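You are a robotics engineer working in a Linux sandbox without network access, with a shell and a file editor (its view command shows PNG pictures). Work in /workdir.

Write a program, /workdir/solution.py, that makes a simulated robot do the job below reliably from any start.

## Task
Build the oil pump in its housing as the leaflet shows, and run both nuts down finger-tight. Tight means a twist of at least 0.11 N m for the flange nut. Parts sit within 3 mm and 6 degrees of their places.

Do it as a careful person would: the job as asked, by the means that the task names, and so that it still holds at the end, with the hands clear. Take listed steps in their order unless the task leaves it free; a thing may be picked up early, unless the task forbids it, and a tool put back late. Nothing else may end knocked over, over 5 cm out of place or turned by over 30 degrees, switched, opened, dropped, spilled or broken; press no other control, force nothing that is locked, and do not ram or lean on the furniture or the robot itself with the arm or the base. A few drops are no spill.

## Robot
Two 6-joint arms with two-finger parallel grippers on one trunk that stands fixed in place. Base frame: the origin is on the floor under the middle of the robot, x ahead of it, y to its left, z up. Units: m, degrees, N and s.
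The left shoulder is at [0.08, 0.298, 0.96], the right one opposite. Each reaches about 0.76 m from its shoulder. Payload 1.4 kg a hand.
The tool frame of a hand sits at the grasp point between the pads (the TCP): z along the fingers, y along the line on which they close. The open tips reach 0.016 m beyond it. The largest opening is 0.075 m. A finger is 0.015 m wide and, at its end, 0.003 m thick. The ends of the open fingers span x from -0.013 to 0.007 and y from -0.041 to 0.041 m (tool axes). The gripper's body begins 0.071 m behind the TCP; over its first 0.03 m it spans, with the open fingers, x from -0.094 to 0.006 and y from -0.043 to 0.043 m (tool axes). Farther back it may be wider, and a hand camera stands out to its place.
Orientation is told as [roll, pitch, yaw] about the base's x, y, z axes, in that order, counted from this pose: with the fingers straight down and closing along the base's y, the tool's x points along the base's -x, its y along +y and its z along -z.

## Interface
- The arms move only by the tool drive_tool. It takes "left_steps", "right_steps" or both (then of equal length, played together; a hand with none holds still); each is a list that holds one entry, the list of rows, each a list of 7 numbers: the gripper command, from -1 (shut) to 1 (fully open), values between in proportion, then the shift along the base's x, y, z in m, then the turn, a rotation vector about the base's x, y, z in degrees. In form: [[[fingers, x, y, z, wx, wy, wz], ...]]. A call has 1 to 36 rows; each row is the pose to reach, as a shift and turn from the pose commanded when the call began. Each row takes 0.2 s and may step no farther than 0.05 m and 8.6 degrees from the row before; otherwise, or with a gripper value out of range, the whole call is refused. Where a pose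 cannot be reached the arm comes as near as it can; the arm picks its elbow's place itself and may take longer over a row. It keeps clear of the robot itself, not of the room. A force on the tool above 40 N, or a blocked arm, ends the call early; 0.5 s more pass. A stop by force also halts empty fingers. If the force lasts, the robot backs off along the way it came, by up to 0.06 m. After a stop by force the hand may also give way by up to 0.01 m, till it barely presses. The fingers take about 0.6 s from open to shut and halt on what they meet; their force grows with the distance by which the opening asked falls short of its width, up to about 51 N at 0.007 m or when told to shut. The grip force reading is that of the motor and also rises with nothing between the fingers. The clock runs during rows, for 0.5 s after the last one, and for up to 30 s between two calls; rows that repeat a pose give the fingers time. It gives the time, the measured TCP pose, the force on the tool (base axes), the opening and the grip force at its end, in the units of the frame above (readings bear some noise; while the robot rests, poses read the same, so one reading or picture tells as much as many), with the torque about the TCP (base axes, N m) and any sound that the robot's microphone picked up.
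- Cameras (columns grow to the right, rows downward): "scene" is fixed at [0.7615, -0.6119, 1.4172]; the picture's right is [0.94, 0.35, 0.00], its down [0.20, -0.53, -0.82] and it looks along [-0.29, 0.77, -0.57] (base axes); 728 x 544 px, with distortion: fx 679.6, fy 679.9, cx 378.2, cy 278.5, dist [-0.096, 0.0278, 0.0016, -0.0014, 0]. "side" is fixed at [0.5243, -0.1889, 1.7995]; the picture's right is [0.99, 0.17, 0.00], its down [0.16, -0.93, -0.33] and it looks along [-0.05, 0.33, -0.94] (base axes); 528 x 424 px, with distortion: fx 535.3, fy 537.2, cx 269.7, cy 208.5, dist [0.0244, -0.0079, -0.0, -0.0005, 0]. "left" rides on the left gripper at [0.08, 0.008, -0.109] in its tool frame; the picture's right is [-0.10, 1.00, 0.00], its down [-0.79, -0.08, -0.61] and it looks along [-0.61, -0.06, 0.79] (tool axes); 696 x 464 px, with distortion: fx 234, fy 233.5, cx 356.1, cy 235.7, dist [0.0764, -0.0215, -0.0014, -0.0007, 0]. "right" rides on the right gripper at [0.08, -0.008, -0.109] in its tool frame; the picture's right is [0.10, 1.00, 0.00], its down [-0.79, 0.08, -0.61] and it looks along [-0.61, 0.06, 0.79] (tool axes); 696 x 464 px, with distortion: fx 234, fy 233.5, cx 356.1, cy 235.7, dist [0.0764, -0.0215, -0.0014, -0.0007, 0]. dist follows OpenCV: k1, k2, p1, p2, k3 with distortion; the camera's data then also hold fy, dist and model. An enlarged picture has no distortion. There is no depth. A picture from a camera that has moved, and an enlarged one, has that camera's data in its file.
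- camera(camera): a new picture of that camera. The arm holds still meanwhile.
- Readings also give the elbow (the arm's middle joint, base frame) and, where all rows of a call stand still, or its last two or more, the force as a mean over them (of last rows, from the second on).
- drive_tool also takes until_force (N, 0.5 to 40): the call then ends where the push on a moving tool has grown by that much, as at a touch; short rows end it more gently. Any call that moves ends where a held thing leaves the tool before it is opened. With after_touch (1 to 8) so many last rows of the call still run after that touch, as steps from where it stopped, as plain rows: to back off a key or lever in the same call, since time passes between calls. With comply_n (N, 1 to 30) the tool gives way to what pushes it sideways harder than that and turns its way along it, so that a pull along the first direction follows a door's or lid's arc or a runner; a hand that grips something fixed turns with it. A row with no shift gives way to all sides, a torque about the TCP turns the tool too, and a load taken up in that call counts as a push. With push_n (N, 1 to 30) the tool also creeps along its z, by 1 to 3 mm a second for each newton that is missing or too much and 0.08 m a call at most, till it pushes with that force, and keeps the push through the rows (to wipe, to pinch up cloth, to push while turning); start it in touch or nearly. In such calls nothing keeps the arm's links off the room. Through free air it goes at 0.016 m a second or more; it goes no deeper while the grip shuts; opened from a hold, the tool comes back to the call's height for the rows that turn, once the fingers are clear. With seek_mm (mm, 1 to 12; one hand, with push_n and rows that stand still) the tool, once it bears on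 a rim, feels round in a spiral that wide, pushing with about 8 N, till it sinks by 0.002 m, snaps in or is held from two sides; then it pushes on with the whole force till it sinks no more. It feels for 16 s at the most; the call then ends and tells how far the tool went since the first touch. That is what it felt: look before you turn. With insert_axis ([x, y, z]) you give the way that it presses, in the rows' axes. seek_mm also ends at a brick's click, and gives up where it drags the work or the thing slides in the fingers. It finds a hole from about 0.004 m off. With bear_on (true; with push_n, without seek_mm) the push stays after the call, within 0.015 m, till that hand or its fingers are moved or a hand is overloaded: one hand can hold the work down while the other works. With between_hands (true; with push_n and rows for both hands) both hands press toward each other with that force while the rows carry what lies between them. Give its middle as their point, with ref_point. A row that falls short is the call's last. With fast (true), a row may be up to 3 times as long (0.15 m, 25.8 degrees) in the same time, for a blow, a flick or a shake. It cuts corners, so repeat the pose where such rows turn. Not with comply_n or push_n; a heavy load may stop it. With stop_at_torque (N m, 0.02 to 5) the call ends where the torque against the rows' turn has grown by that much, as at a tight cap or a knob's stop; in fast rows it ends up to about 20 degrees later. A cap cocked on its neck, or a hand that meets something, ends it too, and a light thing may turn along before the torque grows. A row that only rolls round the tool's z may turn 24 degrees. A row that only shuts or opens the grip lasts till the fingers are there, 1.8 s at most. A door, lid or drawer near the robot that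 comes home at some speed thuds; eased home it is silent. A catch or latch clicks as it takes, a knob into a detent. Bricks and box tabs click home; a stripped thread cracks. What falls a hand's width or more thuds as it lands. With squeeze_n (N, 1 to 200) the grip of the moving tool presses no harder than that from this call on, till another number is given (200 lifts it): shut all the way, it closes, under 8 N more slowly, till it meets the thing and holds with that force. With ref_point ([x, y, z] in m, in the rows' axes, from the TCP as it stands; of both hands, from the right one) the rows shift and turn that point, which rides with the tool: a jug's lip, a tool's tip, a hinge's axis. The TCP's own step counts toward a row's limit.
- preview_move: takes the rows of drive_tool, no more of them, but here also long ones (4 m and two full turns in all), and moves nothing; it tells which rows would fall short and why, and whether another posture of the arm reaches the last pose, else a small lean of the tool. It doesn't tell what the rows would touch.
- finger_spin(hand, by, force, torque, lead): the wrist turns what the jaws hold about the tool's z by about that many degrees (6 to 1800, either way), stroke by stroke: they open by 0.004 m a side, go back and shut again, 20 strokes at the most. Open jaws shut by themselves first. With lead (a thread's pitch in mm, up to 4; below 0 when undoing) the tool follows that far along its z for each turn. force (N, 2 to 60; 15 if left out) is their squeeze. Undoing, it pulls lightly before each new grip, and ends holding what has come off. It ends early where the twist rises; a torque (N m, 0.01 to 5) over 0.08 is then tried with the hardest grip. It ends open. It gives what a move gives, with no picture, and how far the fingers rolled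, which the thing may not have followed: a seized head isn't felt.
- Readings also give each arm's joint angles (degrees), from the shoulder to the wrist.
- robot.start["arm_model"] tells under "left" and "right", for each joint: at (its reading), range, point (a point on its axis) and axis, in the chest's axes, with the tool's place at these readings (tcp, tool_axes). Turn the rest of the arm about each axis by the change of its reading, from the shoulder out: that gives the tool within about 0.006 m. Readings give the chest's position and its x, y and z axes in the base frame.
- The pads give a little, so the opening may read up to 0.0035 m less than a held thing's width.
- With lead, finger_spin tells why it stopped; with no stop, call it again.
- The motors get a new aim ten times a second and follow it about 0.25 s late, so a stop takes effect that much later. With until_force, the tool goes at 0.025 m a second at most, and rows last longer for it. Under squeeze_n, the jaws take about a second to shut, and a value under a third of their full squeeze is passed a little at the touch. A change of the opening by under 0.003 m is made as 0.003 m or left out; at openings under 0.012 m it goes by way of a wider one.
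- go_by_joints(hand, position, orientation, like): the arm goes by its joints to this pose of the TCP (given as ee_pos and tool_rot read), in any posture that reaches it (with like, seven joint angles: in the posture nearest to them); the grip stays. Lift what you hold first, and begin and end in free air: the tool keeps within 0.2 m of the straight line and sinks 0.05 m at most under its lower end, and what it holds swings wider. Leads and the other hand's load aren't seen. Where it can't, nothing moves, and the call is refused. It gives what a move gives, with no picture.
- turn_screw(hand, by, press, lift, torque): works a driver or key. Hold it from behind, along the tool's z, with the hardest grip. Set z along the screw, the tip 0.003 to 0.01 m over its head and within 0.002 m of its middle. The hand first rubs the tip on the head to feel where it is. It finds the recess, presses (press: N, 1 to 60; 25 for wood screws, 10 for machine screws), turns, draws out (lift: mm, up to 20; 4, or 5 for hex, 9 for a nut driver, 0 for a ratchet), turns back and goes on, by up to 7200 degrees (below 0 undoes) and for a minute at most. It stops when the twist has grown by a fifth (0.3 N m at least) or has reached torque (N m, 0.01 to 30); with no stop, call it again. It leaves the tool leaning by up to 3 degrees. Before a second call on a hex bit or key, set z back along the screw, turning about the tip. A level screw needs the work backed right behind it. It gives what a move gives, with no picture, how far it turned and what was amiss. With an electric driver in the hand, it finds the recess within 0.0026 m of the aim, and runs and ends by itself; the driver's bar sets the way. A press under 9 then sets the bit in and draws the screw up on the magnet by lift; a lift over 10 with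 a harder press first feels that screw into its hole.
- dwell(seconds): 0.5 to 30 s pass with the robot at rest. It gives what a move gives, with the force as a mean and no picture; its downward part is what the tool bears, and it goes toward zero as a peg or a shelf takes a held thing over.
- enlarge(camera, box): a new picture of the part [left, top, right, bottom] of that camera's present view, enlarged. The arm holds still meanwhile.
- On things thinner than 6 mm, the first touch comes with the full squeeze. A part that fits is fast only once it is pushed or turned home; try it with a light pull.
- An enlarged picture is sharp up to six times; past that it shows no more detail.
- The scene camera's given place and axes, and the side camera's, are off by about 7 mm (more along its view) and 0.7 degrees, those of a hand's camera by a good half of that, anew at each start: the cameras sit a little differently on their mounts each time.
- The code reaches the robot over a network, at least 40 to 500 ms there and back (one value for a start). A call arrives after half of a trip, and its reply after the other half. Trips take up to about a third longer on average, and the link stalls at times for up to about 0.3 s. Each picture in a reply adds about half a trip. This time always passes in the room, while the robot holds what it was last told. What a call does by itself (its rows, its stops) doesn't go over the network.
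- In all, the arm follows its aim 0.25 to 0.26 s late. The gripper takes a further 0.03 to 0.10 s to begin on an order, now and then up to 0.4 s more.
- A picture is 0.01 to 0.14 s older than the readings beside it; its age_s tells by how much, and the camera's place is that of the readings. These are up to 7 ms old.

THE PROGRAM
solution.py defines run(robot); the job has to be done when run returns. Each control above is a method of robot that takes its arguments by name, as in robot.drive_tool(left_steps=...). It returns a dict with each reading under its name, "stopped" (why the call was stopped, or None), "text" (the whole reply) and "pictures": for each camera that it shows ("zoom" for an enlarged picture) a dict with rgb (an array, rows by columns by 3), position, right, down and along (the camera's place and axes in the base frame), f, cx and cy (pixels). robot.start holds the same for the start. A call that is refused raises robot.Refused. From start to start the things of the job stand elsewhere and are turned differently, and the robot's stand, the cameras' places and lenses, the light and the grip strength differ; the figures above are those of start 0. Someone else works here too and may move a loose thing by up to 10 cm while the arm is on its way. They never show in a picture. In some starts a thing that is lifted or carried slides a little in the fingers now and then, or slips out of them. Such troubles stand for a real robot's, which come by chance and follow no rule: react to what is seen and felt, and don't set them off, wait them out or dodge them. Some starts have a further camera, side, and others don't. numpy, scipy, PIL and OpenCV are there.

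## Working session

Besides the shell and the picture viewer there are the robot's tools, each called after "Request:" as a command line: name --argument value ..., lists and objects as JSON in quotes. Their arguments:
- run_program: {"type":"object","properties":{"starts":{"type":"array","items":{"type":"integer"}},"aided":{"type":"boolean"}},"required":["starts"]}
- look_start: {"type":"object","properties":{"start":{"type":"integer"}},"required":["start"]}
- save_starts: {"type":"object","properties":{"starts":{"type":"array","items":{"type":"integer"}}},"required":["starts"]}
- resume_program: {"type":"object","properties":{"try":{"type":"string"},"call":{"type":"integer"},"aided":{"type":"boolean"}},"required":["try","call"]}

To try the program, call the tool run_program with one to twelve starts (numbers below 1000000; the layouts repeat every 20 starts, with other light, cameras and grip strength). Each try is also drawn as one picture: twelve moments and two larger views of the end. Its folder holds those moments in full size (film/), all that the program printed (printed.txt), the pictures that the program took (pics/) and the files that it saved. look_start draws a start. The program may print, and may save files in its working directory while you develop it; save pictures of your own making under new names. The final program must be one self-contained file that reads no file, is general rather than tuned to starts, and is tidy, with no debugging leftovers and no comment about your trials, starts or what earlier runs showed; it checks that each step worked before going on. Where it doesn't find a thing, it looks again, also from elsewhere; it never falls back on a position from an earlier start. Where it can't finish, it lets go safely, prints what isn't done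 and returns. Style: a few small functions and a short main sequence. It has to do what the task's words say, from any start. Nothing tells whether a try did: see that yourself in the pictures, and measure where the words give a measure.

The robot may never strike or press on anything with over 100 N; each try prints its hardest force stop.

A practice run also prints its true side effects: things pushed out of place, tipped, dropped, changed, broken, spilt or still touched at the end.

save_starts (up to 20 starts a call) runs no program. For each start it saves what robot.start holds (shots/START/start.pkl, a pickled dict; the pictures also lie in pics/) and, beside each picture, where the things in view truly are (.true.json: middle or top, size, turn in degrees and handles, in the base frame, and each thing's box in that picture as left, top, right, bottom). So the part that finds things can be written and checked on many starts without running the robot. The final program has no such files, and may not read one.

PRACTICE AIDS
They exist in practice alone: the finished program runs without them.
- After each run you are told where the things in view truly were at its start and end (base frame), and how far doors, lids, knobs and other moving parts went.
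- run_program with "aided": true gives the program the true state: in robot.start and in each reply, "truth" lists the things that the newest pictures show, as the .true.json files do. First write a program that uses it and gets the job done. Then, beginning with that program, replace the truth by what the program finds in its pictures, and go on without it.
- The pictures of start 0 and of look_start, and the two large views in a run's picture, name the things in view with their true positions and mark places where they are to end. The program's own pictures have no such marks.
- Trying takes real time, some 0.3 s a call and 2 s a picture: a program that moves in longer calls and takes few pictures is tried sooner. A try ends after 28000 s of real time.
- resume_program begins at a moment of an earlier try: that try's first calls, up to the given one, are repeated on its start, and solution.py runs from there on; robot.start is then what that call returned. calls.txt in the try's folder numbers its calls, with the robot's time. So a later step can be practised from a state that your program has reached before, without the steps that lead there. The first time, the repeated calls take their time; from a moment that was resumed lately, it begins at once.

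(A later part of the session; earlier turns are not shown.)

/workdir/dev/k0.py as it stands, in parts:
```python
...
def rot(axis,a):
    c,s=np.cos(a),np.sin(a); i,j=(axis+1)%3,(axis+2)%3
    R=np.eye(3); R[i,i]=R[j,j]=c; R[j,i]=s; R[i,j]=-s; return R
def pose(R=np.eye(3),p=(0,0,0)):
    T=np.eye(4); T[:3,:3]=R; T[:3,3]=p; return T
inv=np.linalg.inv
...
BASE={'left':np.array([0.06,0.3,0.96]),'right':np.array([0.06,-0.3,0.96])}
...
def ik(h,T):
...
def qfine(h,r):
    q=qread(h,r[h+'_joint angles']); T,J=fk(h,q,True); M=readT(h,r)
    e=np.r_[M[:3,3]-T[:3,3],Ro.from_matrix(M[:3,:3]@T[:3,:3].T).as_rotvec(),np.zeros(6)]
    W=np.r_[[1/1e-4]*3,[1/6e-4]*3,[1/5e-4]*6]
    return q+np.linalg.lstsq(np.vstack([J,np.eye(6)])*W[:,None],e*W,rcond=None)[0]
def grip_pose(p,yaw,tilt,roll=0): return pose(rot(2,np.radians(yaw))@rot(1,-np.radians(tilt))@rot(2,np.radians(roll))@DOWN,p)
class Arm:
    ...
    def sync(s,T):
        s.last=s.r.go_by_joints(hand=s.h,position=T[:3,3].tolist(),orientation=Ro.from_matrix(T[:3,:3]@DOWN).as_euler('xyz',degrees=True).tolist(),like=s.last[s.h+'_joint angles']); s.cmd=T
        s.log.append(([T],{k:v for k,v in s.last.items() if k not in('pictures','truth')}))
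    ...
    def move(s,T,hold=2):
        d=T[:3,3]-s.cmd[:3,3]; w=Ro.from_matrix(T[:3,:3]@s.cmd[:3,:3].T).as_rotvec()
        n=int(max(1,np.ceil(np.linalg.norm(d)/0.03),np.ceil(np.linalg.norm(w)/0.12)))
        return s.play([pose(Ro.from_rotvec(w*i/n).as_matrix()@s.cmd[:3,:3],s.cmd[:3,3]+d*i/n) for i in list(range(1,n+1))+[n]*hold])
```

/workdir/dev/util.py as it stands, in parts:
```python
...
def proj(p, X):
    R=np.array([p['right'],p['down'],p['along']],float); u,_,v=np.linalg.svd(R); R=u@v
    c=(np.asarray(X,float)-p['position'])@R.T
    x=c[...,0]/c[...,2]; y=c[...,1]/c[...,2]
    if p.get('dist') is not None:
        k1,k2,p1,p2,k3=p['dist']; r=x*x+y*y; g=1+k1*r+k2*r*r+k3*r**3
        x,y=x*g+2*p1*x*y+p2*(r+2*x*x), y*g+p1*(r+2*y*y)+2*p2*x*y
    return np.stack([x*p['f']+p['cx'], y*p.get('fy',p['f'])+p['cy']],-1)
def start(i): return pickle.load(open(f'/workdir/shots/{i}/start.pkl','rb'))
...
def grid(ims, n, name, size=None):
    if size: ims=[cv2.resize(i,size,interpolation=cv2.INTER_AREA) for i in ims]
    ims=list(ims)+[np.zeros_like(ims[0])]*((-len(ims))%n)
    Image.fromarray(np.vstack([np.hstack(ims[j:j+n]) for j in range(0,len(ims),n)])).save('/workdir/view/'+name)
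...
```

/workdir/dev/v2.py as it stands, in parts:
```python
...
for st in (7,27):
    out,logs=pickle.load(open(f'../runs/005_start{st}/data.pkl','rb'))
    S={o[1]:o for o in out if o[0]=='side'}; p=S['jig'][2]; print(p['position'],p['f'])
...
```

View /workdir/view/a.png

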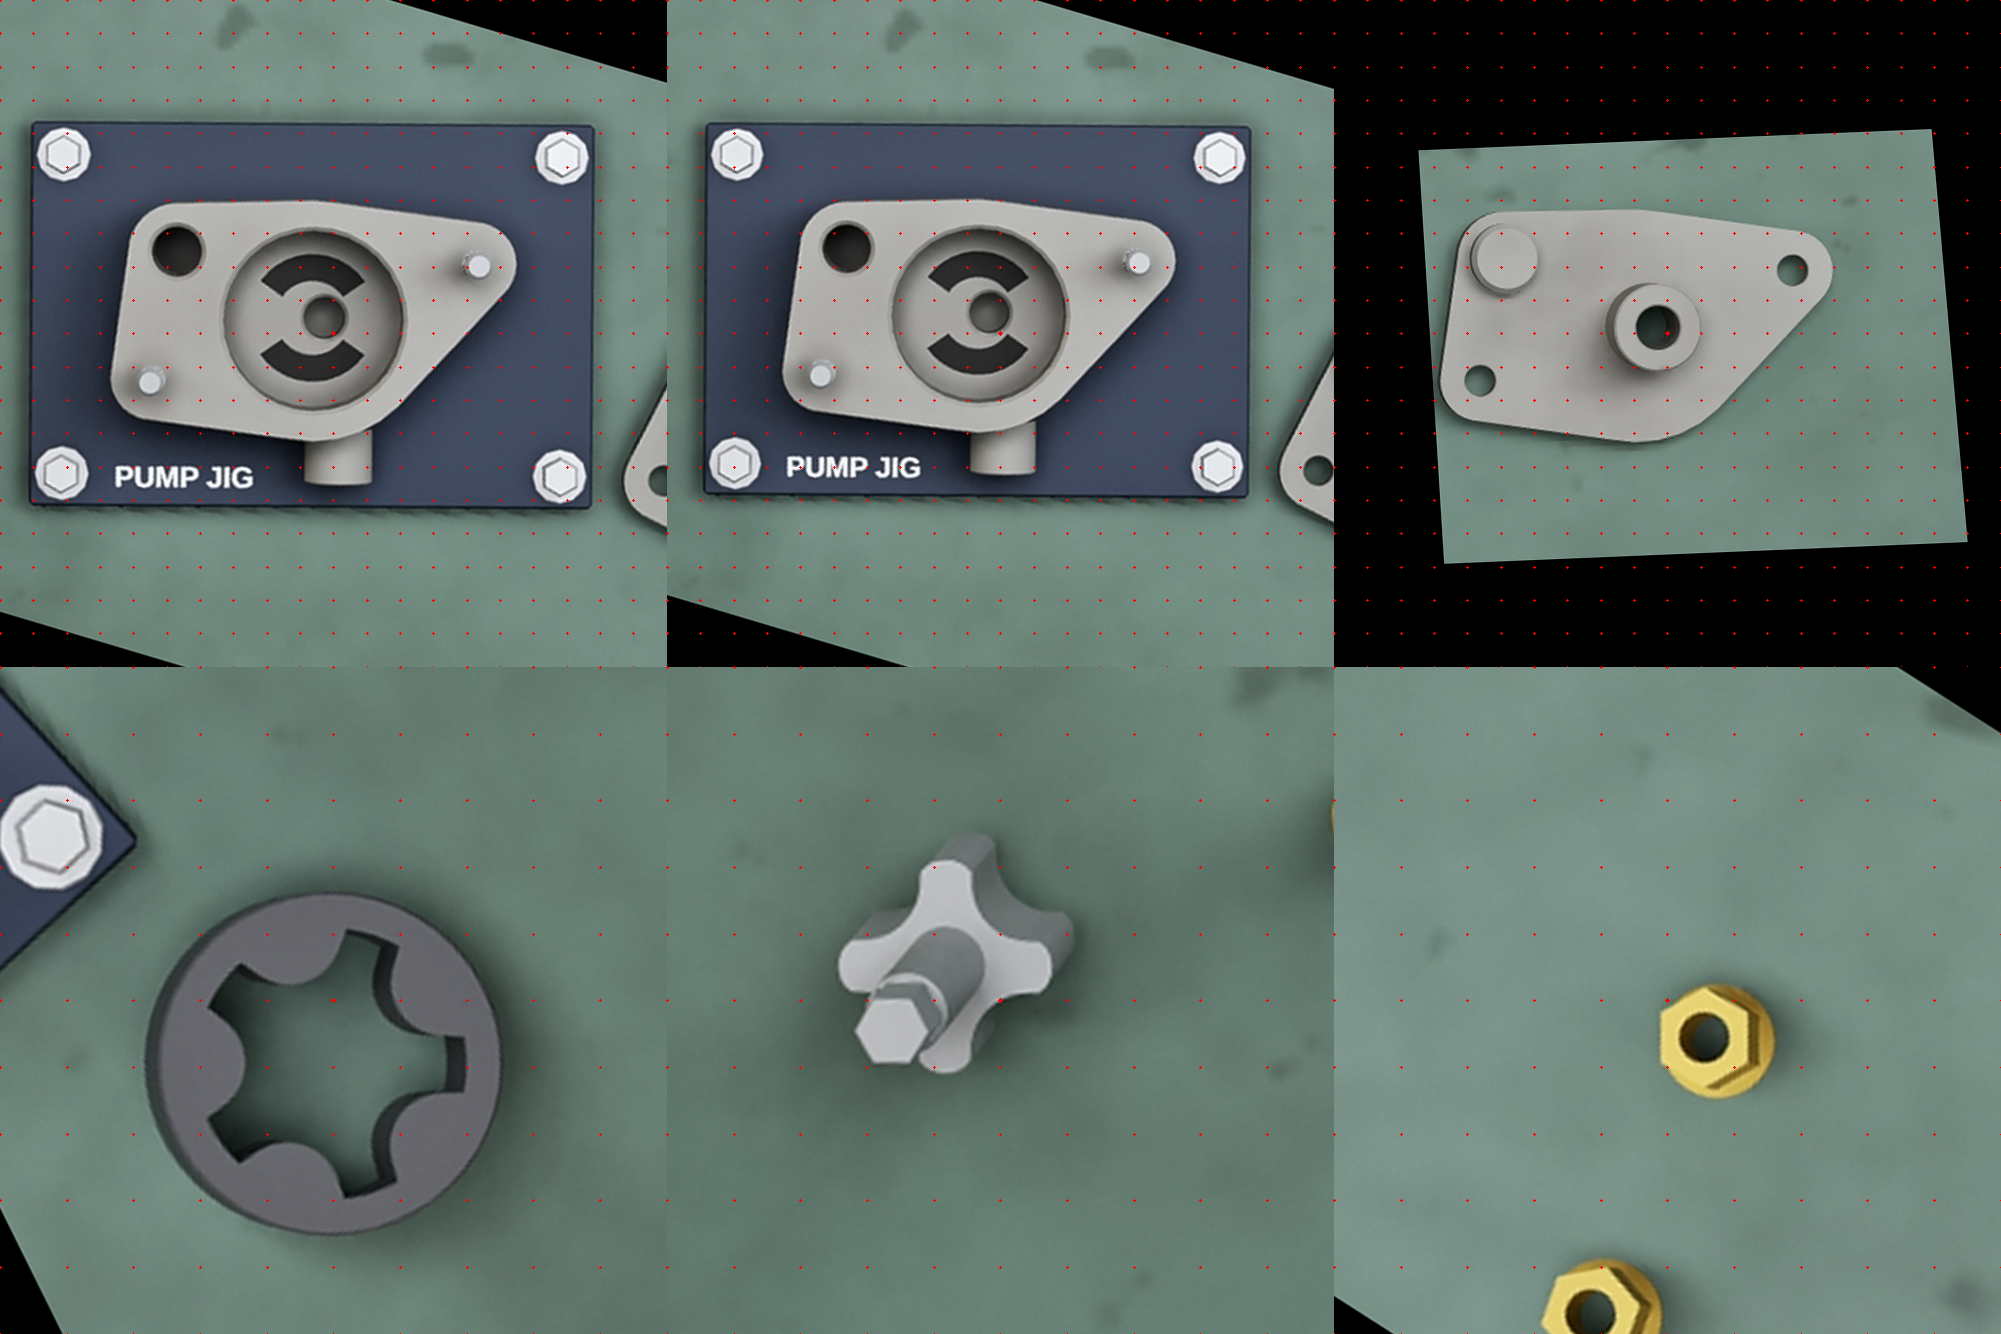

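```bash
cd /workdir/dev && cat > v0.py <<'EOF'
import numpy as np, cv2
from scipy.spatial.transform import Rotation as Ro
from scipy.spatial import ConvexHull
from k0 import pose, inv, rot
def apply(T,P): return P@T[:3,:3].T+T[:3,3]
def twist(x): return pose(Ro.from_rotvec(x[3:]).as_matrix(),x[:3])
def untwist(T): return np.r_[T[:3,3],Ro.from_matrix(T[:3,:3]).as_rotvec()]
def unit(v): return v/(np.linalg.norm(v,axis=-1,keepdims=True)+1e-12)
def ring(r,x=0,y=0,n=60,phase=0):
    a=np.arange(n)*2*np.pi/n+np.radians(phase); return np.c_[x+r*np.cos(a),y+r*np.sin(a)]
def hull(*circles,n=72):
    c=np.array(circles,float); out=[]
    for i in range(len(c)):
        a=[]
        for p,q in((c[i-1],c[i]),(c[i],c[(i+1)%len(c)])):
            d=q-p; a.append(np.arctan2(d[2],d[1])-np.arccos(-d[0]/np.hypot(d[1],d[2])))
        t=a[0]+np.linspace(0,(a[1]-a[0])%(2*np.pi),14); out.append(c[i,1:]+c[i,0]*np.c_[np.cos(t),np.sin(t)])
    return np.vstack(out)
def resample(o,n):
    d=np.roll(o,-1,0)-o; L=np.r_[0,np.cumsum(np.linalg.norm(d,axis=1))]
    s=(np.arange(n)+.5)*L[-1]/n; i=np.searchsorted(L,s)-1; t=unit(d)[i]
    return o[i]+t*(s-L[i])[:,None],t
class Body:
    """prisms: (outline mm, z0, z1, flags, n): t top rim, b bottom rim, s sides, h hole, m mark only"""
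    def __init__(s,prisms,cell=0.5,vox=True):
        s.prisms=prisms; P=[];T=[];K=[];I=[]
        for k,(o,z0,z1,fl,n) in enumerate(prisms):
            p,t=resample(o,n)
            for c,z,up in(('t',z1,1),('b',z0,-1)):
                if c in fl:
                    P.append(np.c_[p,np.full(n,z)]);T.append(np.c_[t,np.zeros(n)]);K.append(np.full(n,0 if 'h' in fl or 'm' in fl else up)); I+=[f'{k}{c}']*n
        s.P=np.vstack(P)/1e3;s.T=np.vstack(T);s.K=np.concatenate(K); s.I=I
        if not vox: return
        A=np.vstack([np.c_[o,np.full(len(o),z)] for o,z0,z1,_,_ in prisms for z in(z0,z1)])
        s.lo=A.min(0)-2*cell; s.hi=A.max(0)+2*cell; s.cell=cell
        nx,ny,nz=((s.hi-s.lo)/cell).astype(int)+2; s.V=np.zeros((nz,ny,nx),bool)
        for o,z0,z1,fl,_ in prisms:
            if 'm' in fl: continue
            m=np.zeros((ny,nx),np.uint8); cv2.fillPoly(m,[np.round((o-s.lo[:2])/cell*16).astype(np.int32)],1,shift=4)
            a,b=[int(round((z-s.lo[2])/cell)) for z in(z0,z1)]
            if 'h' in fl: s.V[a:b+1]&=m==0
            else: s.V[a:b]|=cv2.erode(m,np.ones((3,3)))>0
    def hides(s,P,eye):
        P=P*1e3; d=eye*1e3-P; L=np.linalg.norm(d,axis=1); d=d/L[:,None]+1e-9
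        a,b=(s.lo-P)/d,(s.hi-P)/d
        t0=np.maximum(np.minimum(a,b).max(1),1.0); t1=np.minimum(np.maximum(a,b).min(1),L); k=t1>t0
        t=t0[k,None]+(t1-t0)[k,None]*np.linspace(0,1,70)**1.3
        i=((P[k,None]+t[...,None]*d[k,None]-s.lo)/s.cell+.5).astype(int)
        out=np.zeros(len(P),bool); out[k]=s.V[i[...,2],i[...,1],i[...,0]].any(1); return out
    def edges(s,eye,keys=None):
        v=eye-s.P; ok=(s.K==0)|(v[:,2]*s.K>0)|(v[:,0]*s.T[:,1]-v[:,1]*s.T[:,0]>0)
        if keys is None:
            keys=[]
            for k,(o,z0,z1,fl,n) in enumerate(s.prisms):
                if 's' in fl:
                    d=np.roll(o,-1,0)-o; w=eye[:2]*1e3-o; f=w[:,0]*d[:,1]-w[:,1]*d[:,0]>0
                    m=max(2,int((z1-z0)*n/np.linalg.norm(d,axis=1).sum()))
                    keys+=[(k,i,m) for i in np.flatnonzero(f!=np.roll(f,1))]
        P=[s.P];T=[s.T];O=[ok]; s.ids=list(s.I)
        for k,i,m in keys:
            o,z0,z1=s.prisms[k][:3]; z=z0+(z1-z0)*(np.arange(m)+.5)/m
            P.append(np.c_[np.tile(o[i],(m,1)),z]/1e3);T.append(np.tile([0,0,1.],(m,1)));O.append(np.ones(m,bool)); s.ids+=[f'{k}s']*m
        s.keys=keys
        return np.vstack(P),np.vstack(T),np.concatenate(O)
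class View:
    def __init__(s,p):
        s.rgb=p['rgb']; u,_,v=np.linalg.svd(np.array([p['right'],p['down'],p['along']]).T); s.T=s.told=pose(u@v,p['position'])
        s.f=np.array([p['f'],p.get('fy',p['f'])]); s.c=np.array([p['cx'],p['cy']]); s.dist=p.get('dist'); s.cache={}
    def pix(s,c):
        z=np.maximum(c[...,2],1e-3); x=c[...,0]/z;y=c[...,1]/z
        if s.dist is not None:
            k1,k2,p1,p2,_=s.dist; r=np.minimum(x*x+y*y,3.3); g=1+k1*r+k2*r*r
            x,y=x*g+2*p1*x*y+p2*(r+2*x*x), y*g+p1*(r+2*y*y)+2*p2*x*y
        return np.stack([x,y],-1)*s.f+s.c
    def project(s,P): return s.pix(apply(inv(s.T),P))
    def smooth(s,sg):
        if sg not in s.cache: s.cache[sg]=cv2.GaussianBlur(s.rgb.astype(np.float32),(0,0),sg)
        return s.cache[sg]
    def inside(s,uv,m=3): return (uv>m).all(-1)&(uv<np.array(s.rgb.shape[1::-1])-1-m).all(-1)
def samples(v,body,T,others=()):
    eye=apply(inv(T),v.T[:3,3]); P,D,ok=body.edges(eye)
    W=apply(T,P); uv=v.project(W); ok&=v.inside(uv)&(apply(inv(v.T),W)[:,2]>0.02)
    for b,Tb in [(body,T),*others]:
        I=inv(Tb); ok[ok]=~b.hides(apply(I,W[ok]),apply(I,v.T[:3,3]))
    idx=np.flatnonzero(ok); t=unit(v.project(apply(T,P[idx]+D[idx]*1e-4))-uv[idx])
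    return P[idx],uv[idx],t[:,::-1]*[1,-1],idx
def candidates(v,uv,n,reach):
    im=v.smooth(0.8 if reach<8 else 1.3); k=np.arange(-reach-2,reach+3)
    prof=0
    for side in(-1.5,0,1.5):
        q=((uv+side*n[:,::-1]*[1,-1])[:,None]+k[:,None]*n[:,None]).astype(np.float32)
        prof=prof+cv2.remap(im,q[...,0],q[...,1],cv2.INTER_LINEAR,borderMode=cv2.BORDER_REPLICATE)/3
    g=np.linalg.norm(prof[:,2:]-prof[:,:-2],axis=-1); a,b,c=g[:,:-2],g[:,1:-1],g[:,2:]
    peak=(b>a)&(b>=c)&(b>5)
    off=k[2:-2]+np.where(peak,0.5*(a-c)/np.minimum(a-2*b+c,-1e-6),0)
    return off,peak*b*b/(b*b+15**2)
def fit(views,body,T,sigma,reaches=(24,14,8,5,3,3),others=(),prior=None):
    prior=T if prior is None else prior; Wp=np.diag(1/np.square(sigma))
    for reach in reaches:
        obs=[]
        for v in views:
            P,uv,n,idx=samples(v,body,T,others)
            if len(P)>3: obs.append((v,P,uv,n,*candidates(v,uv,n,reach),idx))
        for s in (reach*.6,reach*.4,reach*.25):
            H=Wp.copy(); g=-Wp@untwist(inv(prior)@T); info=[]
            for v,P,uv,n,off,st,idx in obs:
                C=inv(v.T)@T; c=apply(C,P); u=v.pix(c)
                G=np.stack([((v.pix(c+e*1e-5)-u)*n).sum(1)/1e-5 for e in C[:3,:3].T],1); J=np.c_[G,np.cross(P,G)]
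                r=off-((u-uv)*n).sum(1)[:,None]; w=st/(1+(r/s)**2)**2; j=w.argmax(1); i=np.arange(len(j)); r=r[i,j]; w=w[i,j]
                H+=(J.T*w)@J/(2*s)**2; g+=J.T@(w*r)/(2*s)**2; info.append((idx,u+r[:,None]*n,n,w,r))
            T=T@twist(np.linalg.solve(H,g))
    return T,info,H
def shift_search(v,uv,n,reach,scale):
    im=cv2.GaussianBlur(cv2.resize(v.rgb,None,fx=1/scale,fy=1/scale,interpolation=cv2.INTER_AREA).astype(np.float32),(0,0),0.8)
    gx,gy=cv2.Sobel(im,-1,1,0)/8,cv2.Sobel(im,-1,0,1)/8; R=int(reach/scale); maps=[]
    m=(gx*gx+gy*gy).sum(-1)
    for a in np.arange(8)*np.pi/8:
        e=((gx*np.cos(a)+gy*np.sin(a))**2).sum(-1)
        maps.append(np.pad(cv2.GaussianBlur((2*e-m)/(m+60),(0,0),0.8),R+1))
    S=np.zeros((2*R+1,2*R+1))
    for (x,y),o in zip(np.round((uv+.5)/scale+.5).astype(int),np.round(np.arctan2(n[:,1],n[:,0])*8/np.pi).astype(int)%8):
        S+=maps[o][y:y+2*R+1,x:x+2*R+1]
    y,x=np.unravel_index(S.argmax(),S.shape); return (np.array([x,y])-R)*scale,S.max()/len(uv)
def search(v,body,T,reach,scale=3):
    P,uv,n,_=samples(v,body,T); d,sc=shift_search(v,uv,n,reach,scale)
    z=np.median(apply(inv(v.T)@T,P)[:,2])
    return pose(p=v.T[:3,:2]@(d/v.f*z))@T,sc
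def draw(v,body,T,others=(),im=None,col=(255,0,0)):
    im=v.rgb.copy() if im is None else im; k=im.shape[0]/v.rgb.shape[0]
    for p in samples(v,body,T,others)[1]: cv2.circle(im,tuple(np.round(((p+.5)*k-.5)*16).astype(int)),14,col,-1,shift=4)
    return im
def quality(info): return np.mean(np.concatenate([(abs(i[4])<1.0)&(i[3]>0.05) for i in info]))
EOF
cat > m0.py <<'EOF'
from v0 import *
JP=dict(px=85,py=58,pz=8,bx=75,by=48,wr=8,wz=9.5,hr=5.8,hz=14,H=44,R=35,s1x=48,s1y=16,s2x=-48,s2y=-18,sr=11,rx=-40,ry=20,rr=14,pr=26.3,pc=27.2,pcz=1,fz=24,br=7.3,bc=8.1,bcz=1,ex=3.2,er=6.4,str_=4,stz=65,stt=3.2)
def rect(x,y): return np.array([[x,-y],[x,y],[-x,y],[-x,-y]],float)
def jig(p,vox=True):
    globals().update(p)
    L=[(rect(px,py),0,pz,'t',110),(hull((R,0,0),(sr,s1x,s1y),(R,0,0),(rr,rx,ry),(sr,s2x,s2y)),pz,H,'ts',130),
       (ring(pr),fz,H-pcz,'htb',50),(ring(pc),0,H,'mt',60),(ring(br,rx,ry),10,H-bcz,'ht',20),(ring(bc,rx,ry),0,H,'mt',24),(ring(er,ex),10,fz,'ht',16),
       (rect(10,10)+[8,-39],14,34,'',4)]
    for x,y in((s1x,s1y),(s2x,s2y)): L+=[(ring(str_,x,y),H,stz-1,'s',14),(ring(stt,x,y),0,stz,'mt',12)]
    for x in(-bx,bx):
        for y in(-by,by): L+=[(ring(wr,x,y),pz,wz,'t',16),(ring(hr,x,y,6,30),pz,hz,'',12)]
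    return Body(L,vox=vox)
EOF
cat > ba.py <<'EOF'
from util import *; from m0 import *
np.set_printoptions(precision=2,suppress=True,linewidth=200)
def bundle(make,par,items,fixed,sigma,rounds=((10,6),(6,4),(4,3),(3,3)),priors=None):
    names=[k for k in par if k not in fixed]
    for reaches in rounds:
        B=make(par); var=[make({**par,k:par[k]+0.01},False) for k in names]
        A=np.eye(len(names))*2; b=np.zeros(len(names)); Q=[]; stat={}
        for it in items:
            v,T=it[:2]; T,info,_=fit([v],B,T,sigma,reaches,prior=it[2] if len(it)>2 else None); it[1]=T; Q.append(quality(info))
            if Q[-1]<0.25: continue
            idx,tgt,n,w,r=info[0]; eye=apply(inv(T),v.T[:3,3]); keys=B.keys; P=B.edges(eye,keys)[0][idx]
            res=lambda P,T:((v.project(apply(T,P))-tgt)*n).sum(1)
            r0=res(P,T); Jp=np.stack([(res(x.edges(eye,keys)[0][idx],T)-r0)/0.01 for x in var],1); Jt=np.stack([(res(P,T@twist(e*1e-6))-r0)/1e-6 for e in np.eye(6)],1)
            Htt=inv((Jt.T*w)@Jt+np.diag(4/np.square(sigma))); Hpt=(Jp.T*w)@Jt
            A+=(Jp.T*w)@Jp-Hpt@Htt@Hpt.T; b-=Jp.T@(w*r0)
            for i,rr,ww in zip(idx,r0,w): stat.setdefault(B.ids[i],[]).append((abs(rr)<0.8)*(ww>0.05))
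        d=np.linalg.solve(A,b)
        for k,x in zip(names,d): par[k]+=x
        print('q',np.mean(Q).round(2),np.min(Q).round(2),'maxstep',abs(d).max().round(2))
    print({k:round(float(x),2) for k,x in par.items()}); print({k:round(float(np.mean(x)),2) for k,x in sorted(stat.items())}); return np.array(Q)
if __name__=='__main__':
    B=jig(JP); items=[]; meta=[]; S=[.03]*3+[.1]*3
    for st in (7,27,11):
        out,logs=pickle.load(open(f'../runs/005_start{st}/data.pkl','rb'))
        for k,o in enumerate(out):
            if o[1]!='jig': continue
            v=View(o[2]); best=None
            for yaw in(-94,-90,-86):
                T,_=search(v,B,pose(rot(2,np.radians(yaw)),(0.52,0.02,0.74)),100,5)
                T,info,_=fit([v],B,T,S,(20,14,10,6,4)); q=quality(info)
                if best is None or q>best[0]: best=(q,T)
            v.cache={}; items.append([v,best[1]]); meta.append((st,k))
    class NoCache(dict):
        pass
    View.smooth=lambda s,sg: cv2.GaussianBlur(s.rgb.astype(np.float32),(0,0),sg)
    Q=bundle(jig,JP,items,['bx','hr','hz'],S,((10,8),(8,6),(8,6),(6,4),(6,4),(4,3),(3,3),(3,3)))
    print(Q)
    pickle.dump((JP,meta,[i[1] for i in items],Q),open('jig_ba.pkl','wb'))
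    grid([draw(items[i][0],jig(JP),items[i][1]) for i in(0,11,32,58)],2,'a.png',(728,500))
EOF
time python3 ba.py
```

```text
q 0.62 0.43 maxstep 0.69
q 0.81 0.57 maxstep 0.37
q 0.87 0.6 maxstep 0.27
q 0.87 0.6 maxstep 0.08
q 0.87 0.6 maxstep 0.41
q 0.87 0.6 maxstep 0.06
q 0.86 0.6 maxstep 0.02
q 0.86 0.6 maxstep 0.09
{'px': 84.74, 'py': 57.46, 'pz': 7.97, 'bx': 75.0, 'by': 47.97, 'wr': 7.92, 'wz': 9.49, 'hr': 5.8, 'hz': 14.0, 'H': 44.52, 'R': 35.04, 's1x': 46.97, 's1y': 16.96, 's2x': -47.01, 's2y': -17.03, 'sr': 12.06, 'rx': -40.04, 'ry': 20.09, 'rr': 13.92, 'pr': 26.48, 'pc': 27.34, 'pcz': 1.33, 'fz': 24.06, 'br': 7.28, 'bc': 8.27, 'bcz': 1.6, 'ex': 3.41, 'er': 5.92, 'str_': 3.88, 'stz': 65.55, 'stt': 2.96}
{'0t': 0.88, '10s': 0.76, '11t': 0.86, '12t': 0.97, '14t': 0.93, '16t': 0.98, '18t': 0.95, '1s': 0.74, '1t': 0.92, '2b': 1.0, '2t': 1.0, '3t': 0.7, '5t': 0.67, '6t': 0.6, '8s': 0.73, '9t': 0.85}
[0.9  0.87 0.79 0.85 0.91 0.86 0.87 0.89 0.9  0.89 0.89 0.89 0.77 0.88 0.77 0.93 0.88 0.82 0.92 0.92 0.84 0.92 0.84 0.82 0.91 0.68 0.78 0.87 0.7  0.91 0.88 0.89 0.94 0.88 0.93 0.88 0.85 0.89 0.9
 0.73 0.71 0.89 0.91 0.88 0.9  0.88 0.6  0.91 0.82 0.74 0.8  0.9  0.92 0.67 0.87 0.78 0.87 0.85 0.96 0.73 0.85 0.86 0.91 0.92 0.93 0.91 0.91 0.9  0.94 0.93 0.79 0.97 0.78 0.95 0.91 0.87 0.96 0.97
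 0.88 0.94 0.89 0.77 0.93 0.7  0.75 0.88 0.69 0.92 0.89 0.89 0.95 0.91 0.94 0.91 0.87 0.94 0.93 0.75 0.71 0.94 0.94 0.9  0.92 0.92 0.6  0.94 0.82 0.77 0.81 0.9  0.92 0.69 0.87 0.8  0.88 0.86 0.91
 0.94 0.8  0.91 0.93 0.91 0.89 0.91 0.88 0.89 0.91 0.93 0.76 0.96 0.75 0.92 0.9  0.84 0.94 0.96 0.88 0.93 0.87 0.69 0.93 0.67 0.8  0.88 0.7  0.93 0.91 0.89 0.93 0.91 0.94 0.92 0.92 0.94 0.92 0.78
 0.69 0.91 0.94 0.9  0.93 0.92 0.65 0.94 0.8  0.82 0.82 0.9  0.94 0.73 0.88 0.85 0.92 0.86]
real	1m30.066s
user	1m28.915s
sys	0m1.281s
```

View /workdir/view/a.png

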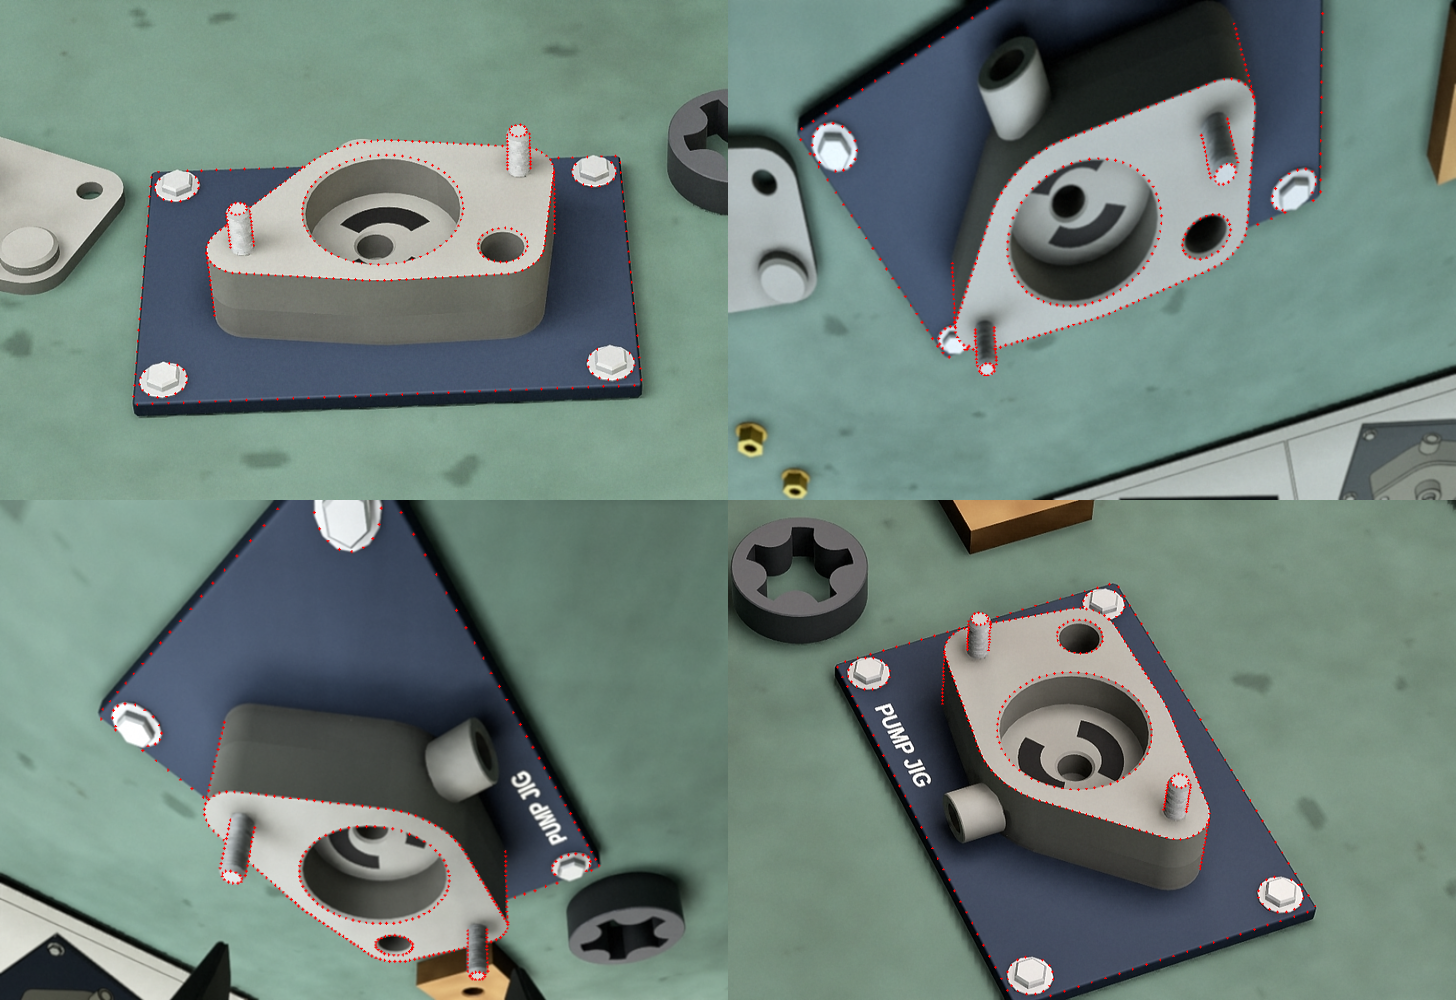

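```bash
cd /workdir/dev && sed -i "s/(ring(pc),0,H,'mt',60)/(ring(pc),H-1,H,'ht',60)/; s/(ring(bc,rx,ry),0,H,'mt',24)/(ring(bc,rx,ry),H-1,H,'ht',24)/; s/(ring(er,ex),10,fz,'ht',16),/(ring(er,ex),10,fz-ecz,'ht',16),(ring(ec,ex),fz-1,fz,'ht',16),/" m0.py && cat > ba2.py <<'EOF'
from ba import *
P,meta,Ts,Q=pickle.load(open('jig_ba.pkl','rb'))
D={st:pickle.load(open(f'../runs/005_start{st}/data.pkl','rb'))[0] for st in(7,27,11)}
items=[[View(D[st][k][2]),T] for (st,k),T in zip(meta,Ts)]
View.smooth=lambda s,sg: cv2.GaussianBlur(s.rgb.astype(np.float32),(0,0),sg)
P.update(ec=6.5,er=5.5,ecz=1.3,fz=24.3)
Q=bundle(jig,P,items,['bx','hr','hz','pz'],[.03]*3+[.1]*3,((8,6),(6,4),(4,3),(3,3),(3,3)))
pickle.dump((P,meta,[i[1] for i in items],Q),open('jig_ba2.pkl','wb'))
EOF
python3 ba2.py
cat > ke.py <<'EOF'
from util import *; from m0 import *; from k0 import *
from scipy.optimize import least_squares
np.set_printoptions(precision=2,suppress=True,linewidth=200)
P,meta,Ts,Q=pickle.load(open('jig_ba2.pkl','rb'))
ALL={}
for st in(7,27,11):
    out=pickle.load(open(f'../runs/005_start{st}/data.pkl','rb'))[0]
    for (s,k),T in zip(meta,Ts):
        if s!=st: continue
        o=out[k]; v=View(o[2]); h=o[0]
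        if h in('scene','side'): print(st,h,T[:3,3]*1e3,Ro.from_matrix(T[:3,:3]).as_euler('xyz',degrees=True)); continue
        q=qfine(h,o[3][1]); ALL.setdefault((st,h),[]).append((q,ik(h,o[3][0][-1]),v.T,inv(T)@v.T,o[3][1]))
pickle.dump(ALL,open('kin_obs.pkl','wb'))
JT=pose(rot(2,-np.pi/2),(0.52,0.02,0.74))
for (st,h),L in ALL.items():
    M=[inv(fk(h,q))@C for q,_,C,_,_ in L]; print(st,h,np.mean([untwist(m) for m in M],0)*1e3,np.std([untwist(m) for m in M],0)*1e3)
    if st==7 and h=='left':
      for (q,qc,C,Cj,r),m in zip(L,M):
        A=JT@Cj@inv(m); B=fk(h,q)
        print(np.degrees(q).round(0),np.degrees(qc-q).round(1),(A[:3,3]-B[:3,3])*1e3,Ro.from_matrix(A[:3,:3]@B[:3,:3].T).as_rotvec(degrees=True))
EOF
python3 ke.py
```

```text
q 0.85 0.54 maxstep 0.49
q 0.87 0.55 maxstep 0.1
q 0.86 0.55 maxstep 0.06
q 0.86 0.56 maxstep 0.05
q 0.87 0.56 maxstep 0.04
{'px': 84.73, 'py': 57.45, 'pz': 7.97, 'bx': 75.0, 'by': 47.97, 'wr': 7.92, 'wz': 9.5, 'hr': 5.8, 'hz': 14.0, 'H': 44.52, 'R': 35.03, 's1x': 46.97, 's1y': 16.97, 's2x': -47.01, 's2y': -17.0, 'sr': 12.06, 'rx': -40.0, 'ry': 20.05, 'rr': 13.98, 'pr': 26.23, 'pc': 27.34, 'pcz': 1.28, 'fz': 24.5, 'br': 7.17, 'bc': 8.28, 'bcz': 1.27, 'ex': 3.54, 'er': 6.12, 'str_': 3.88, 'stz': 65.55, 'stt': 2.96, 'ec': 6.71, 'ecz': 1.03}
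{'0t': 0.87, '10t': 0.85, '11s': 0.76, '12t': 0.86, '13t': 0.97, '15t': 0.94, '17t': 0.98, '19t': 0.95, '1s': 0.74, '1t': 0.92, '2b': 0.84, '2t': 0.9, '3t': 0.7, '4t': 0.9, '5t': 0.67, '6t': 0.94, '7t': 0.49, '9s': 0.73}
7 scene [513.84  23.95 729.01] [ -0.12   0.11 -89.96]
7 side [524.33  19.27 740.65] [  0.42  -0.25 -90.3 ]
27 scene [511.59  18.86 736.31] [ -0.02   0.06 -89.73]
27 side [525.79  26.3  735.18] [  0.73  -0.24 -90.38]
11 scene [514.91  19.05 741.69] [  0.26   0.14 -89.59]
11 side [511.54  19.58 741.69] [ -0.36   0.06 -90.14]
7 left [  80.64    8.46 -108.9  -496.36 -546.63 1600.87] [0.16 0.12 0.16 0.57 0.58 0.6 ]
[-38.  62. -52. -30.  33.  57.] [-0.1  1.4 -1.   0.6  1.1  0.6] [-2.69 -1.11 -1.71] [-0.58  0.96 -0.51]
[-25.  47. -22. -55. -26. -38.] [ 0.3  1.4 -1.3  0.9 -0.6 -0.5] [-6.4   7.29  1.18] [-0.66  0.85 -0.79]
[-25.  46. -19. -55. -18. -28.] [ 0.1 -1.7  0.8 -0.2  0.6  0.8] [-7.35  5.74  1.13] [-0.69  1.07 -0.92]
[-27.  48. -28. -45. -22. -41.] [-0.2  1.1 -1.   0.9 -0.6 -0.5] [-4.31  9.39  1.68] [-0.64  1.07 -0.43]
[-31.  47. -31. -31.  13.  44.] [-0.4  1.1 -0.8  0.7  0.7  0.6] [-3.31 -0.12  2.19] [-1.2   0.79 -0.26]
[-38.  47. -24. -52.  15.  26.] [-0.2 -1.   0.8 -0.9  0.8 -0.7] [-5.4   3.02 -1.27] [-0.59  1.1  -0.77]
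[-39.  44. -16. -57.  24.  34.] [-0.3 -1.5  0.7 -0.9  0.9  0.6] [-5.33  2.09 -2.19] [-0.45  1.07 -0.87]
[-33.  45. -24. -45.  -3.  -8.] [ 0.3  1.4 -1.5  1.4 -0.7 -0.6] [-7.02  3.81  1.49] [-0.62  0.91 -0.69]
[-47.   1.  21. -49.  24.  40.] [-0.3 -0.8  0.9  1.   0.8  0.6] [-6.61 -0.34 -0.95] [-0.47  0.92 -0.85]
[-39.  32. -18. -46.  10.  16.] [ 0.4  1.1 -1.2  0.9 -0.9 -0.7] [-7.78  0.73 -0.34] [-0.47  0.85 -1.06]
[-37.  37. -14. -31.   9.  57.] [ 0.3  0.8  1.1  0.5 -0.6  0.7] [-3.36 -2.18  3.6 ] [-0.94  0.58 -0.29]
[-56.  47. -28. -41.  15.  32.] [-0.   1.4 -1.3 -0.9  0.6 -0.9] [-4.62  3.94 -2.13] [ 0.01  1.23 -0.52]
[-49.  31.  -7. -42.   7.  20.] [ 0.5 -1.3  0.8  0.8 -1.  -0.9] [-6.51  2.7   0.14] [-0.31  1.03 -0.57]
[-23.  27.  -9. -35.  -5. -15.] [-0.   0.2 -0.9  0.7 -0.5 -0.6] [-6.79  2.71  3.52] [-1.12  0.78 -0.26]
[-42.  17.   1. -43.  18.  32.] [-0.  -1.4  0.6 -0.4  0.7  0.6] [-6.62 -0.13 -0.34] [-0.57  1.03 -0.73]
[-31.  45. -45. -19.   8.  23.] [ 0.1  1.2 -0.8  0.7 -0.6 -0.4] [-5.67 -1.82  2.37] [-0.94  0.83 -0.57]
[-20.  14.  12. -44.   9.  23.] [ 0.4 -1.2  0.9 -0.9 -0.2 -0. ] [-6.35 -3.14  3.45] [-1.5   0.63 -0.68]
[-22.  12.  25. -53.  16.  42.] [-0.3 -1.2  0.8 -0.9  0.6  0.4] [-4.77 -2.44  3.36] [-1.55  0.61 -0.4 ]
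[-43.  54. -51. -11.  -5. -42.] [-0.3  1.5 -1.4  0.9 -0.7 -0.5] [-1.69  7.45  1.59] [-0.23  1.23  0.17]
[-41.  31. -12. -51.   7.  11.] [ 0.1 -1.6  0.8 -0.9  0.6  0.5] [-8.03  1.76 -1.37] [-0.34  1.11 -1.26]
[-29.  54. -44. -19.   6.  32.] [ 0.1  1.5 -1.3  0.7 -0.7  0.5] [-3.88 -0.8   3.25] [-1.16  0.68 -0.23]
[-26.   2.  28. -46.  11.  33.] [ 0.2 -1.2  0.7 -0.6  0.5 -0. ] [-6.35 -3.55  3.57] [-1.45  0.72 -0.68]
[-50.  18.  14. -50.  33.  57.] [-0.1  1.  -1.  -0.6  1.   0.6] [-5.74 -0.22 -1.23] [-0.38  1.03 -0.64]
[-49.  39. -12. -38.   3.  12.] [ 0.2  1.3 -1.2  0.7 -0.5 -0.4] [-5.77  3.8   1.85] [-0.45  1.02 -0.3 ]
[-50.  38.  -6. -53.  12.  28.] [-0.3 -1.5  0.5 -0.6  0.7  0.6] [-5.37  4.39 -1.1 ] [-0.23  1.25 -0.58]
[-15.  19.  16. -51. -29. -60.] [ 0.2  0.3 -1.5  1.3 -0.8 -0.6] [-5.83  6.27  3.74] [-1.05  0.57 -0.39]
[-48.  32.  -7. -37.  11.  44.] [-0.1  1.2 -1.1  0.8  0.6  0.5] [-4.45  1.35  1.35] [-0.6   1.01 -0.22]
[-24.  30. -17. -38.  11.  20.] [-0.   0.1 -1.2 -0.5 -0.5 -0.5] [-6.3 -1.8  2.1] [-1.1   0.8  -0.71]
7 right [  80.14   -8.44 -108.87 -533.72 -482.78 1415.02] [0.12 0.14 0.12 0.46 0.64 0.5 ]
27 left [  80.57    8.46 -108.92 -496.27 -546.48 1602.48] [0.13 0.14 0.13 1.   0.56 0.5 ]
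27 right [  80.11   -8.38 -108.86 -534.58 -483.72 1416.03] [0.13 0.14 0.19 0.49 0.77 0.62]
11 left [  80.6     8.43 -108.97 -496.43 -547.12 1601.48] [0.12 0.1  0.16 0.51 0.39 0.44]
11 right [  80.21   -8.35 -108.84 -533.72 -483.43 1415.35] [0.19 0.16 0.12 0.5  0.53 0.49]
```

```bash
cd /workdir/dev && cat > ke2.py <<'EOF'
from util import *; from m0 import *; from k0 import *
from scipy.optimize import least_squares
np.set_printoptions(precision=2,suppress=True,linewidth=220)
ALL=pickle.load(open('kin_obs.pkl','rb'))
JT=pose(rot(2,-np.pi/2),(0.52,0.02,0.74))
def grav(h,q):
    R=np.eye(3); p=np.zeros(3); P=[];A=[];C=[]
    com=[(0,0,0),(0,0,0.13),(0.12,0,0.054),(0,0,-0.05),(0,0,-0.04),(0,0,-0.08)]; m=np.array([0,1.47,0.98,0.47,0.4,0.7])
    for ax,l,a,c in zip(AX,LINK,q,com):
        P.append(p);A.append(R[:,ax]); R=R@rot(ax,a); C.append(p+R@c); p=p+R@l
    return np.array([sum(np.cross(C[k]-P[j],[0,0,-9.81*m[k]])@A[j] for k in range(j,6)) for j in range(6)])
for (st,h),L in ALL.items():
    M=twist(np.mean([untwist(inv(fk(h,q))@C) for q,_,C,_,_ in L],0))
    qs=[ik(h,C@inv(M)) for _,_,C,_,_ in L]; G=[grav(h,q) for q in qs]
    for name,sg in dict(off=(1,0,0,0),grav=(1,1,0,0),back=(1,1,1,0),base=(1,1,1,1)).items():
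        S=np.r_[[.005]*3,[.01]*3,[.03*sg[0]]*6,np.array([0,.004,.004,.02,.02,0])*sg[1],[.01*sg[2]]*6,np.r_[[.005]*3,[.01]*3]*sg[3]]
        def res(x):
            p=x*S; r=[]
            for i,((_,qc,C,Cj,_),q,g) in enumerate(zip(L,qs,G)):
                dq=np.clip((q-qs[i-1])/0.01,-1,1) if i else np.sign(qc-q)
                A=fk(h,q+p[6:12]+p[12:18]*g+p[18:24]*dq); Bm=JT@twist(p[24:])@Cj@inv(M@twist(p[:6]))
                r.append(np.r_[(Bm[:3,3]-A[:3,3])*1e3,Ro.from_matrix(Bm[:3,:3]@A[:3,:3].T).as_rotvec(degrees=True)])
            return np.array(r)
        x=least_squares(lambda x:np.r_[(res(x)/[.3,.3,.3,.1,.1,.1]).ravel(),x],np.zeros(30)).x; p=x*S
        print(st,h,name,res(x).std(0),*(('cam',p[:3]*1e3,np.degrees(p[3:6]),'\n    off',np.degrees(p[6:12]),'g',np.degrees(p[12:18]),'b',np.degrees(p[18:24])) if name=='back' else ()))
EOF
python3 ke2.py
```

```text
7 left off [0.74 1.17 1.24 0.22 0.14 0.17]
7 left grav [0.64 1.16 1.15 0.2  0.13 0.18]
7 left back [0.4  0.7  1.12 0.2  0.07 0.13] cam [-3.07  1.49 -6.13] [-0.13 -0.38 -0.37] 
    off [ 0.66 -0.35 -0.7  -0.06 -1.13 -0.74] g [-0.    0.03  0.23 -0.12 -0.04 -0.  ] b [-0.16  0.03  0.01 -0.06 -0.16 -0.06]
7 left base [0.24 0.38 0.23 0.07 0.06 0.06]
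7 right off [0.91 1.51 1.1  0.2  0.14 0.15]
7 right grav [0.94 1.5  0.98 0.19 0.12 0.16]
7 right back [0.6  0.9  0.93 0.18 0.14 0.11] cam [0.57 2.12 5.1 ] [-0.07 -0.17 -0.04] 
    off [ 0.08  1.33 -1.99  0.95 -1.2   0.84] g [ 0.   -0.04  0.22  0.   -0.49 -0.  ] b [-0.18 -0.01  0.02 -0.06 -0.19 -0.13]
7 right base [0.32 0.46 0.23 0.07 0.07 0.06]
27 left off [0.7  1.15 1.3  0.23 0.14 0.17]
27 left grav [0.62 1.14 1.23 0.2  0.13 0.17]
27 left back [0.43 0.68 1.2  0.21 0.08 0.12] cam [1.31 1.92 1.2 ] [-0.11  0.11 -0.26] 
    off [ 0.64 -0.36 -0.49 -0.04 -1.14 -0.23] g [-0.    0.03  0.19 -0.13  0.02 -0.  ] b [-0.16  0.03  0.01 -0.07 -0.14 -0.06]
27 left base [0.3  0.42 0.26 0.07 0.05 0.06]
27 right off [0.92 1.5  1.12 0.19 0.15 0.16]
27 right grav [0.93 1.47 0.99 0.19 0.13 0.17]
27 right back [0.65 0.87 0.94 0.18 0.14 0.12] cam [-0.06  2.14  1.13] [ 0.17 -0.1   0.03] 
    off [ 0.08  1.27 -2.21  0.99 -1.28  0.73] g [-0.   -0.04  0.26 -0.01 -0.64 -0.  ] b [-0.18 -0.01  0.02 -0.06 -0.22 -0.13]
27 right base [0.34 0.5  0.28 0.07 0.07 0.07]
11 left off [1.19 2.64 1.83 0.22 0.3  0.15]
11 left grav [1.06 2.68 1.06 0.26 0.3  0.18]
11 left back [0.66 2.37 0.92 0.26 0.3  0.13] cam [2.19 3.91 2.08] [ 0.12 -0.64 -0.12] 
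    off [ 0.49  3.58 -6.28  4.1   0.73 -2.93] g [ 0.   -0.12  0.63 -0.57 -0.83  0.  ] b [-0.22  0.02  0.07 -0.04 -0.2  -0.07]
11 left base [0.7  0.4  0.38 0.08 0.07 0.05]
11 right off [0.85 1.16 1.18 0.18 0.13 0.16]
11 right grav [0.83 1.15 1.16 0.17 0.08 0.16]
11 right back [0.61 0.65 1.14 0.15 0.09 0.12] cam [-0.16 -0.77 -4.61] [-0.3  -0.51 -0.1 ] 
    off [-0.31  0.34 -0.34  0.22  0.17 -0.94] g [-0.   -0.    0.06  0.28  0.25 -0.  ] b [-0.15  0.01 -0.   -0.04 -0.14 -0.06]
11 right base [0.33 0.45 0.27 0.06 0.06 0.07]
```

```bash
cd /workdir && cat > solution.py <<'EOF'
import sys; sys.path.insert(0,'/workdir/dev')
from k0 import *
from util import proj
import pickle
def run(robot):
    rng=np.random.default_rng(int(robot.start['pictures']['scene']['f']*10))
    J=np.array([0.52,0.02,0.77])
    out=[]
    arms={h:Arm(robot,h) for h in('left','right')}
    home={h:grip_pose([0.28,0.48*s,0.99],20*s,5) for h,s in(('left',1),('right',-1))}
    for h,a in arms.items(): a.sync(home[h])
    def zoom(cam,p,c,r,hh,z0=0.74):
        P=np.array([[c[0]+r*np.cos(t),c[1]+r*np.sin(t),z] for t in np.arange(0,6.28,0.4) for z in(z0,z0+hh)])
        uv=proj(p,P); H,W=p['rgb'].shape[:2]
        box=np.r_[np.maximum(uv.min(0),0),np.minimum(uv.max(0),[W,H])]
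        return robot.enlarge(camera=cam,box=[int(b) for b in box])['pictures']['zoom']
    cam=lambda c:robot.camera(camera=c)['pictures'][c]
    for h,s in(('left',1),('right',-1)):
        a=arms[h]; T=grip_pose([0.3,0.1*s,0.87],-40*s,0); a.move(T)
        for g in(1,0.3,-0.3,-0.65,-1):
            a.g=g; a.move(T,4)
            out.append((h,'fingers',robot.enlarge(camera=h,box=[200,170,520,380])['pictures']['zoom'],a.log[-1]))
        a.g=1; a.move(home[h])
    L,R=arms['left'],arms['right']
    R.move(grip_pose([0.36,-0.1,0.93],80,35))
    for yaw in(-120,-80,-40,0,40,70):
        L.move(grip_pose([0.38,0.07,0.86],yaw,0),3)
        out.append(('right','hand',zoom('right',cam('right'),L.cmd[:3,3],0.07,0.17,0.84),(L.log[-1],R.log[-1])))
        out.append(('scene','hand',zoom('scene',robot.start['pictures']['scene'],L.cmd[:3,3],0.07,0.15,0.84),(L.log[-1],R.log[-1])))
    for h,a in arms.items(): a.move(home[h])
    for t in robot.start['truth']:
        if 'relay' in t['name'] or 'panel' in t['name'] or 'leaf' in t['name']: continue
        c=np.array(t['centre']); h='left' if c[1]>0 else 'right'; a=arms[h]; n=0
        for _ in range(2000):
            b=np.degrees(np.arctan2(*(c-BASE[h])[1::-1]))
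            T=grip_pose(c,b+rng.uniform(-70,70),rng.uniform(-15,35))
            T[:3,3]+=T[:3,:3]@[0.02,0,-0.03]; T[2,3]=max(0.835,t['foot_top_z'][1]+0.04)
            q=ik(h,T)
            if q is None or q[2]<np.radians(-55) or not -170<np.degrees(q[3])<-6: continue
            if n==0: a.move(pose(p=(0,0,0.06))@T,0)
            a.move(T,3); pic=cam(h); out.append((h,'wide',pic,a.log[-1]))
            out.append((h,t['name'],zoom(h,pic,c,t['size'][0]/2+0.015,t['size'][2]+0.01,0.735),a.log[-1],t)); n+=1
            if n==6: break
        a.move(pose(p=(0,0,0.08))@a.cmd,0); a.move(home[h],0)
    pickle.dump(out,open('data.pkl','wb'))
EOF
```

```text
(no output)
```

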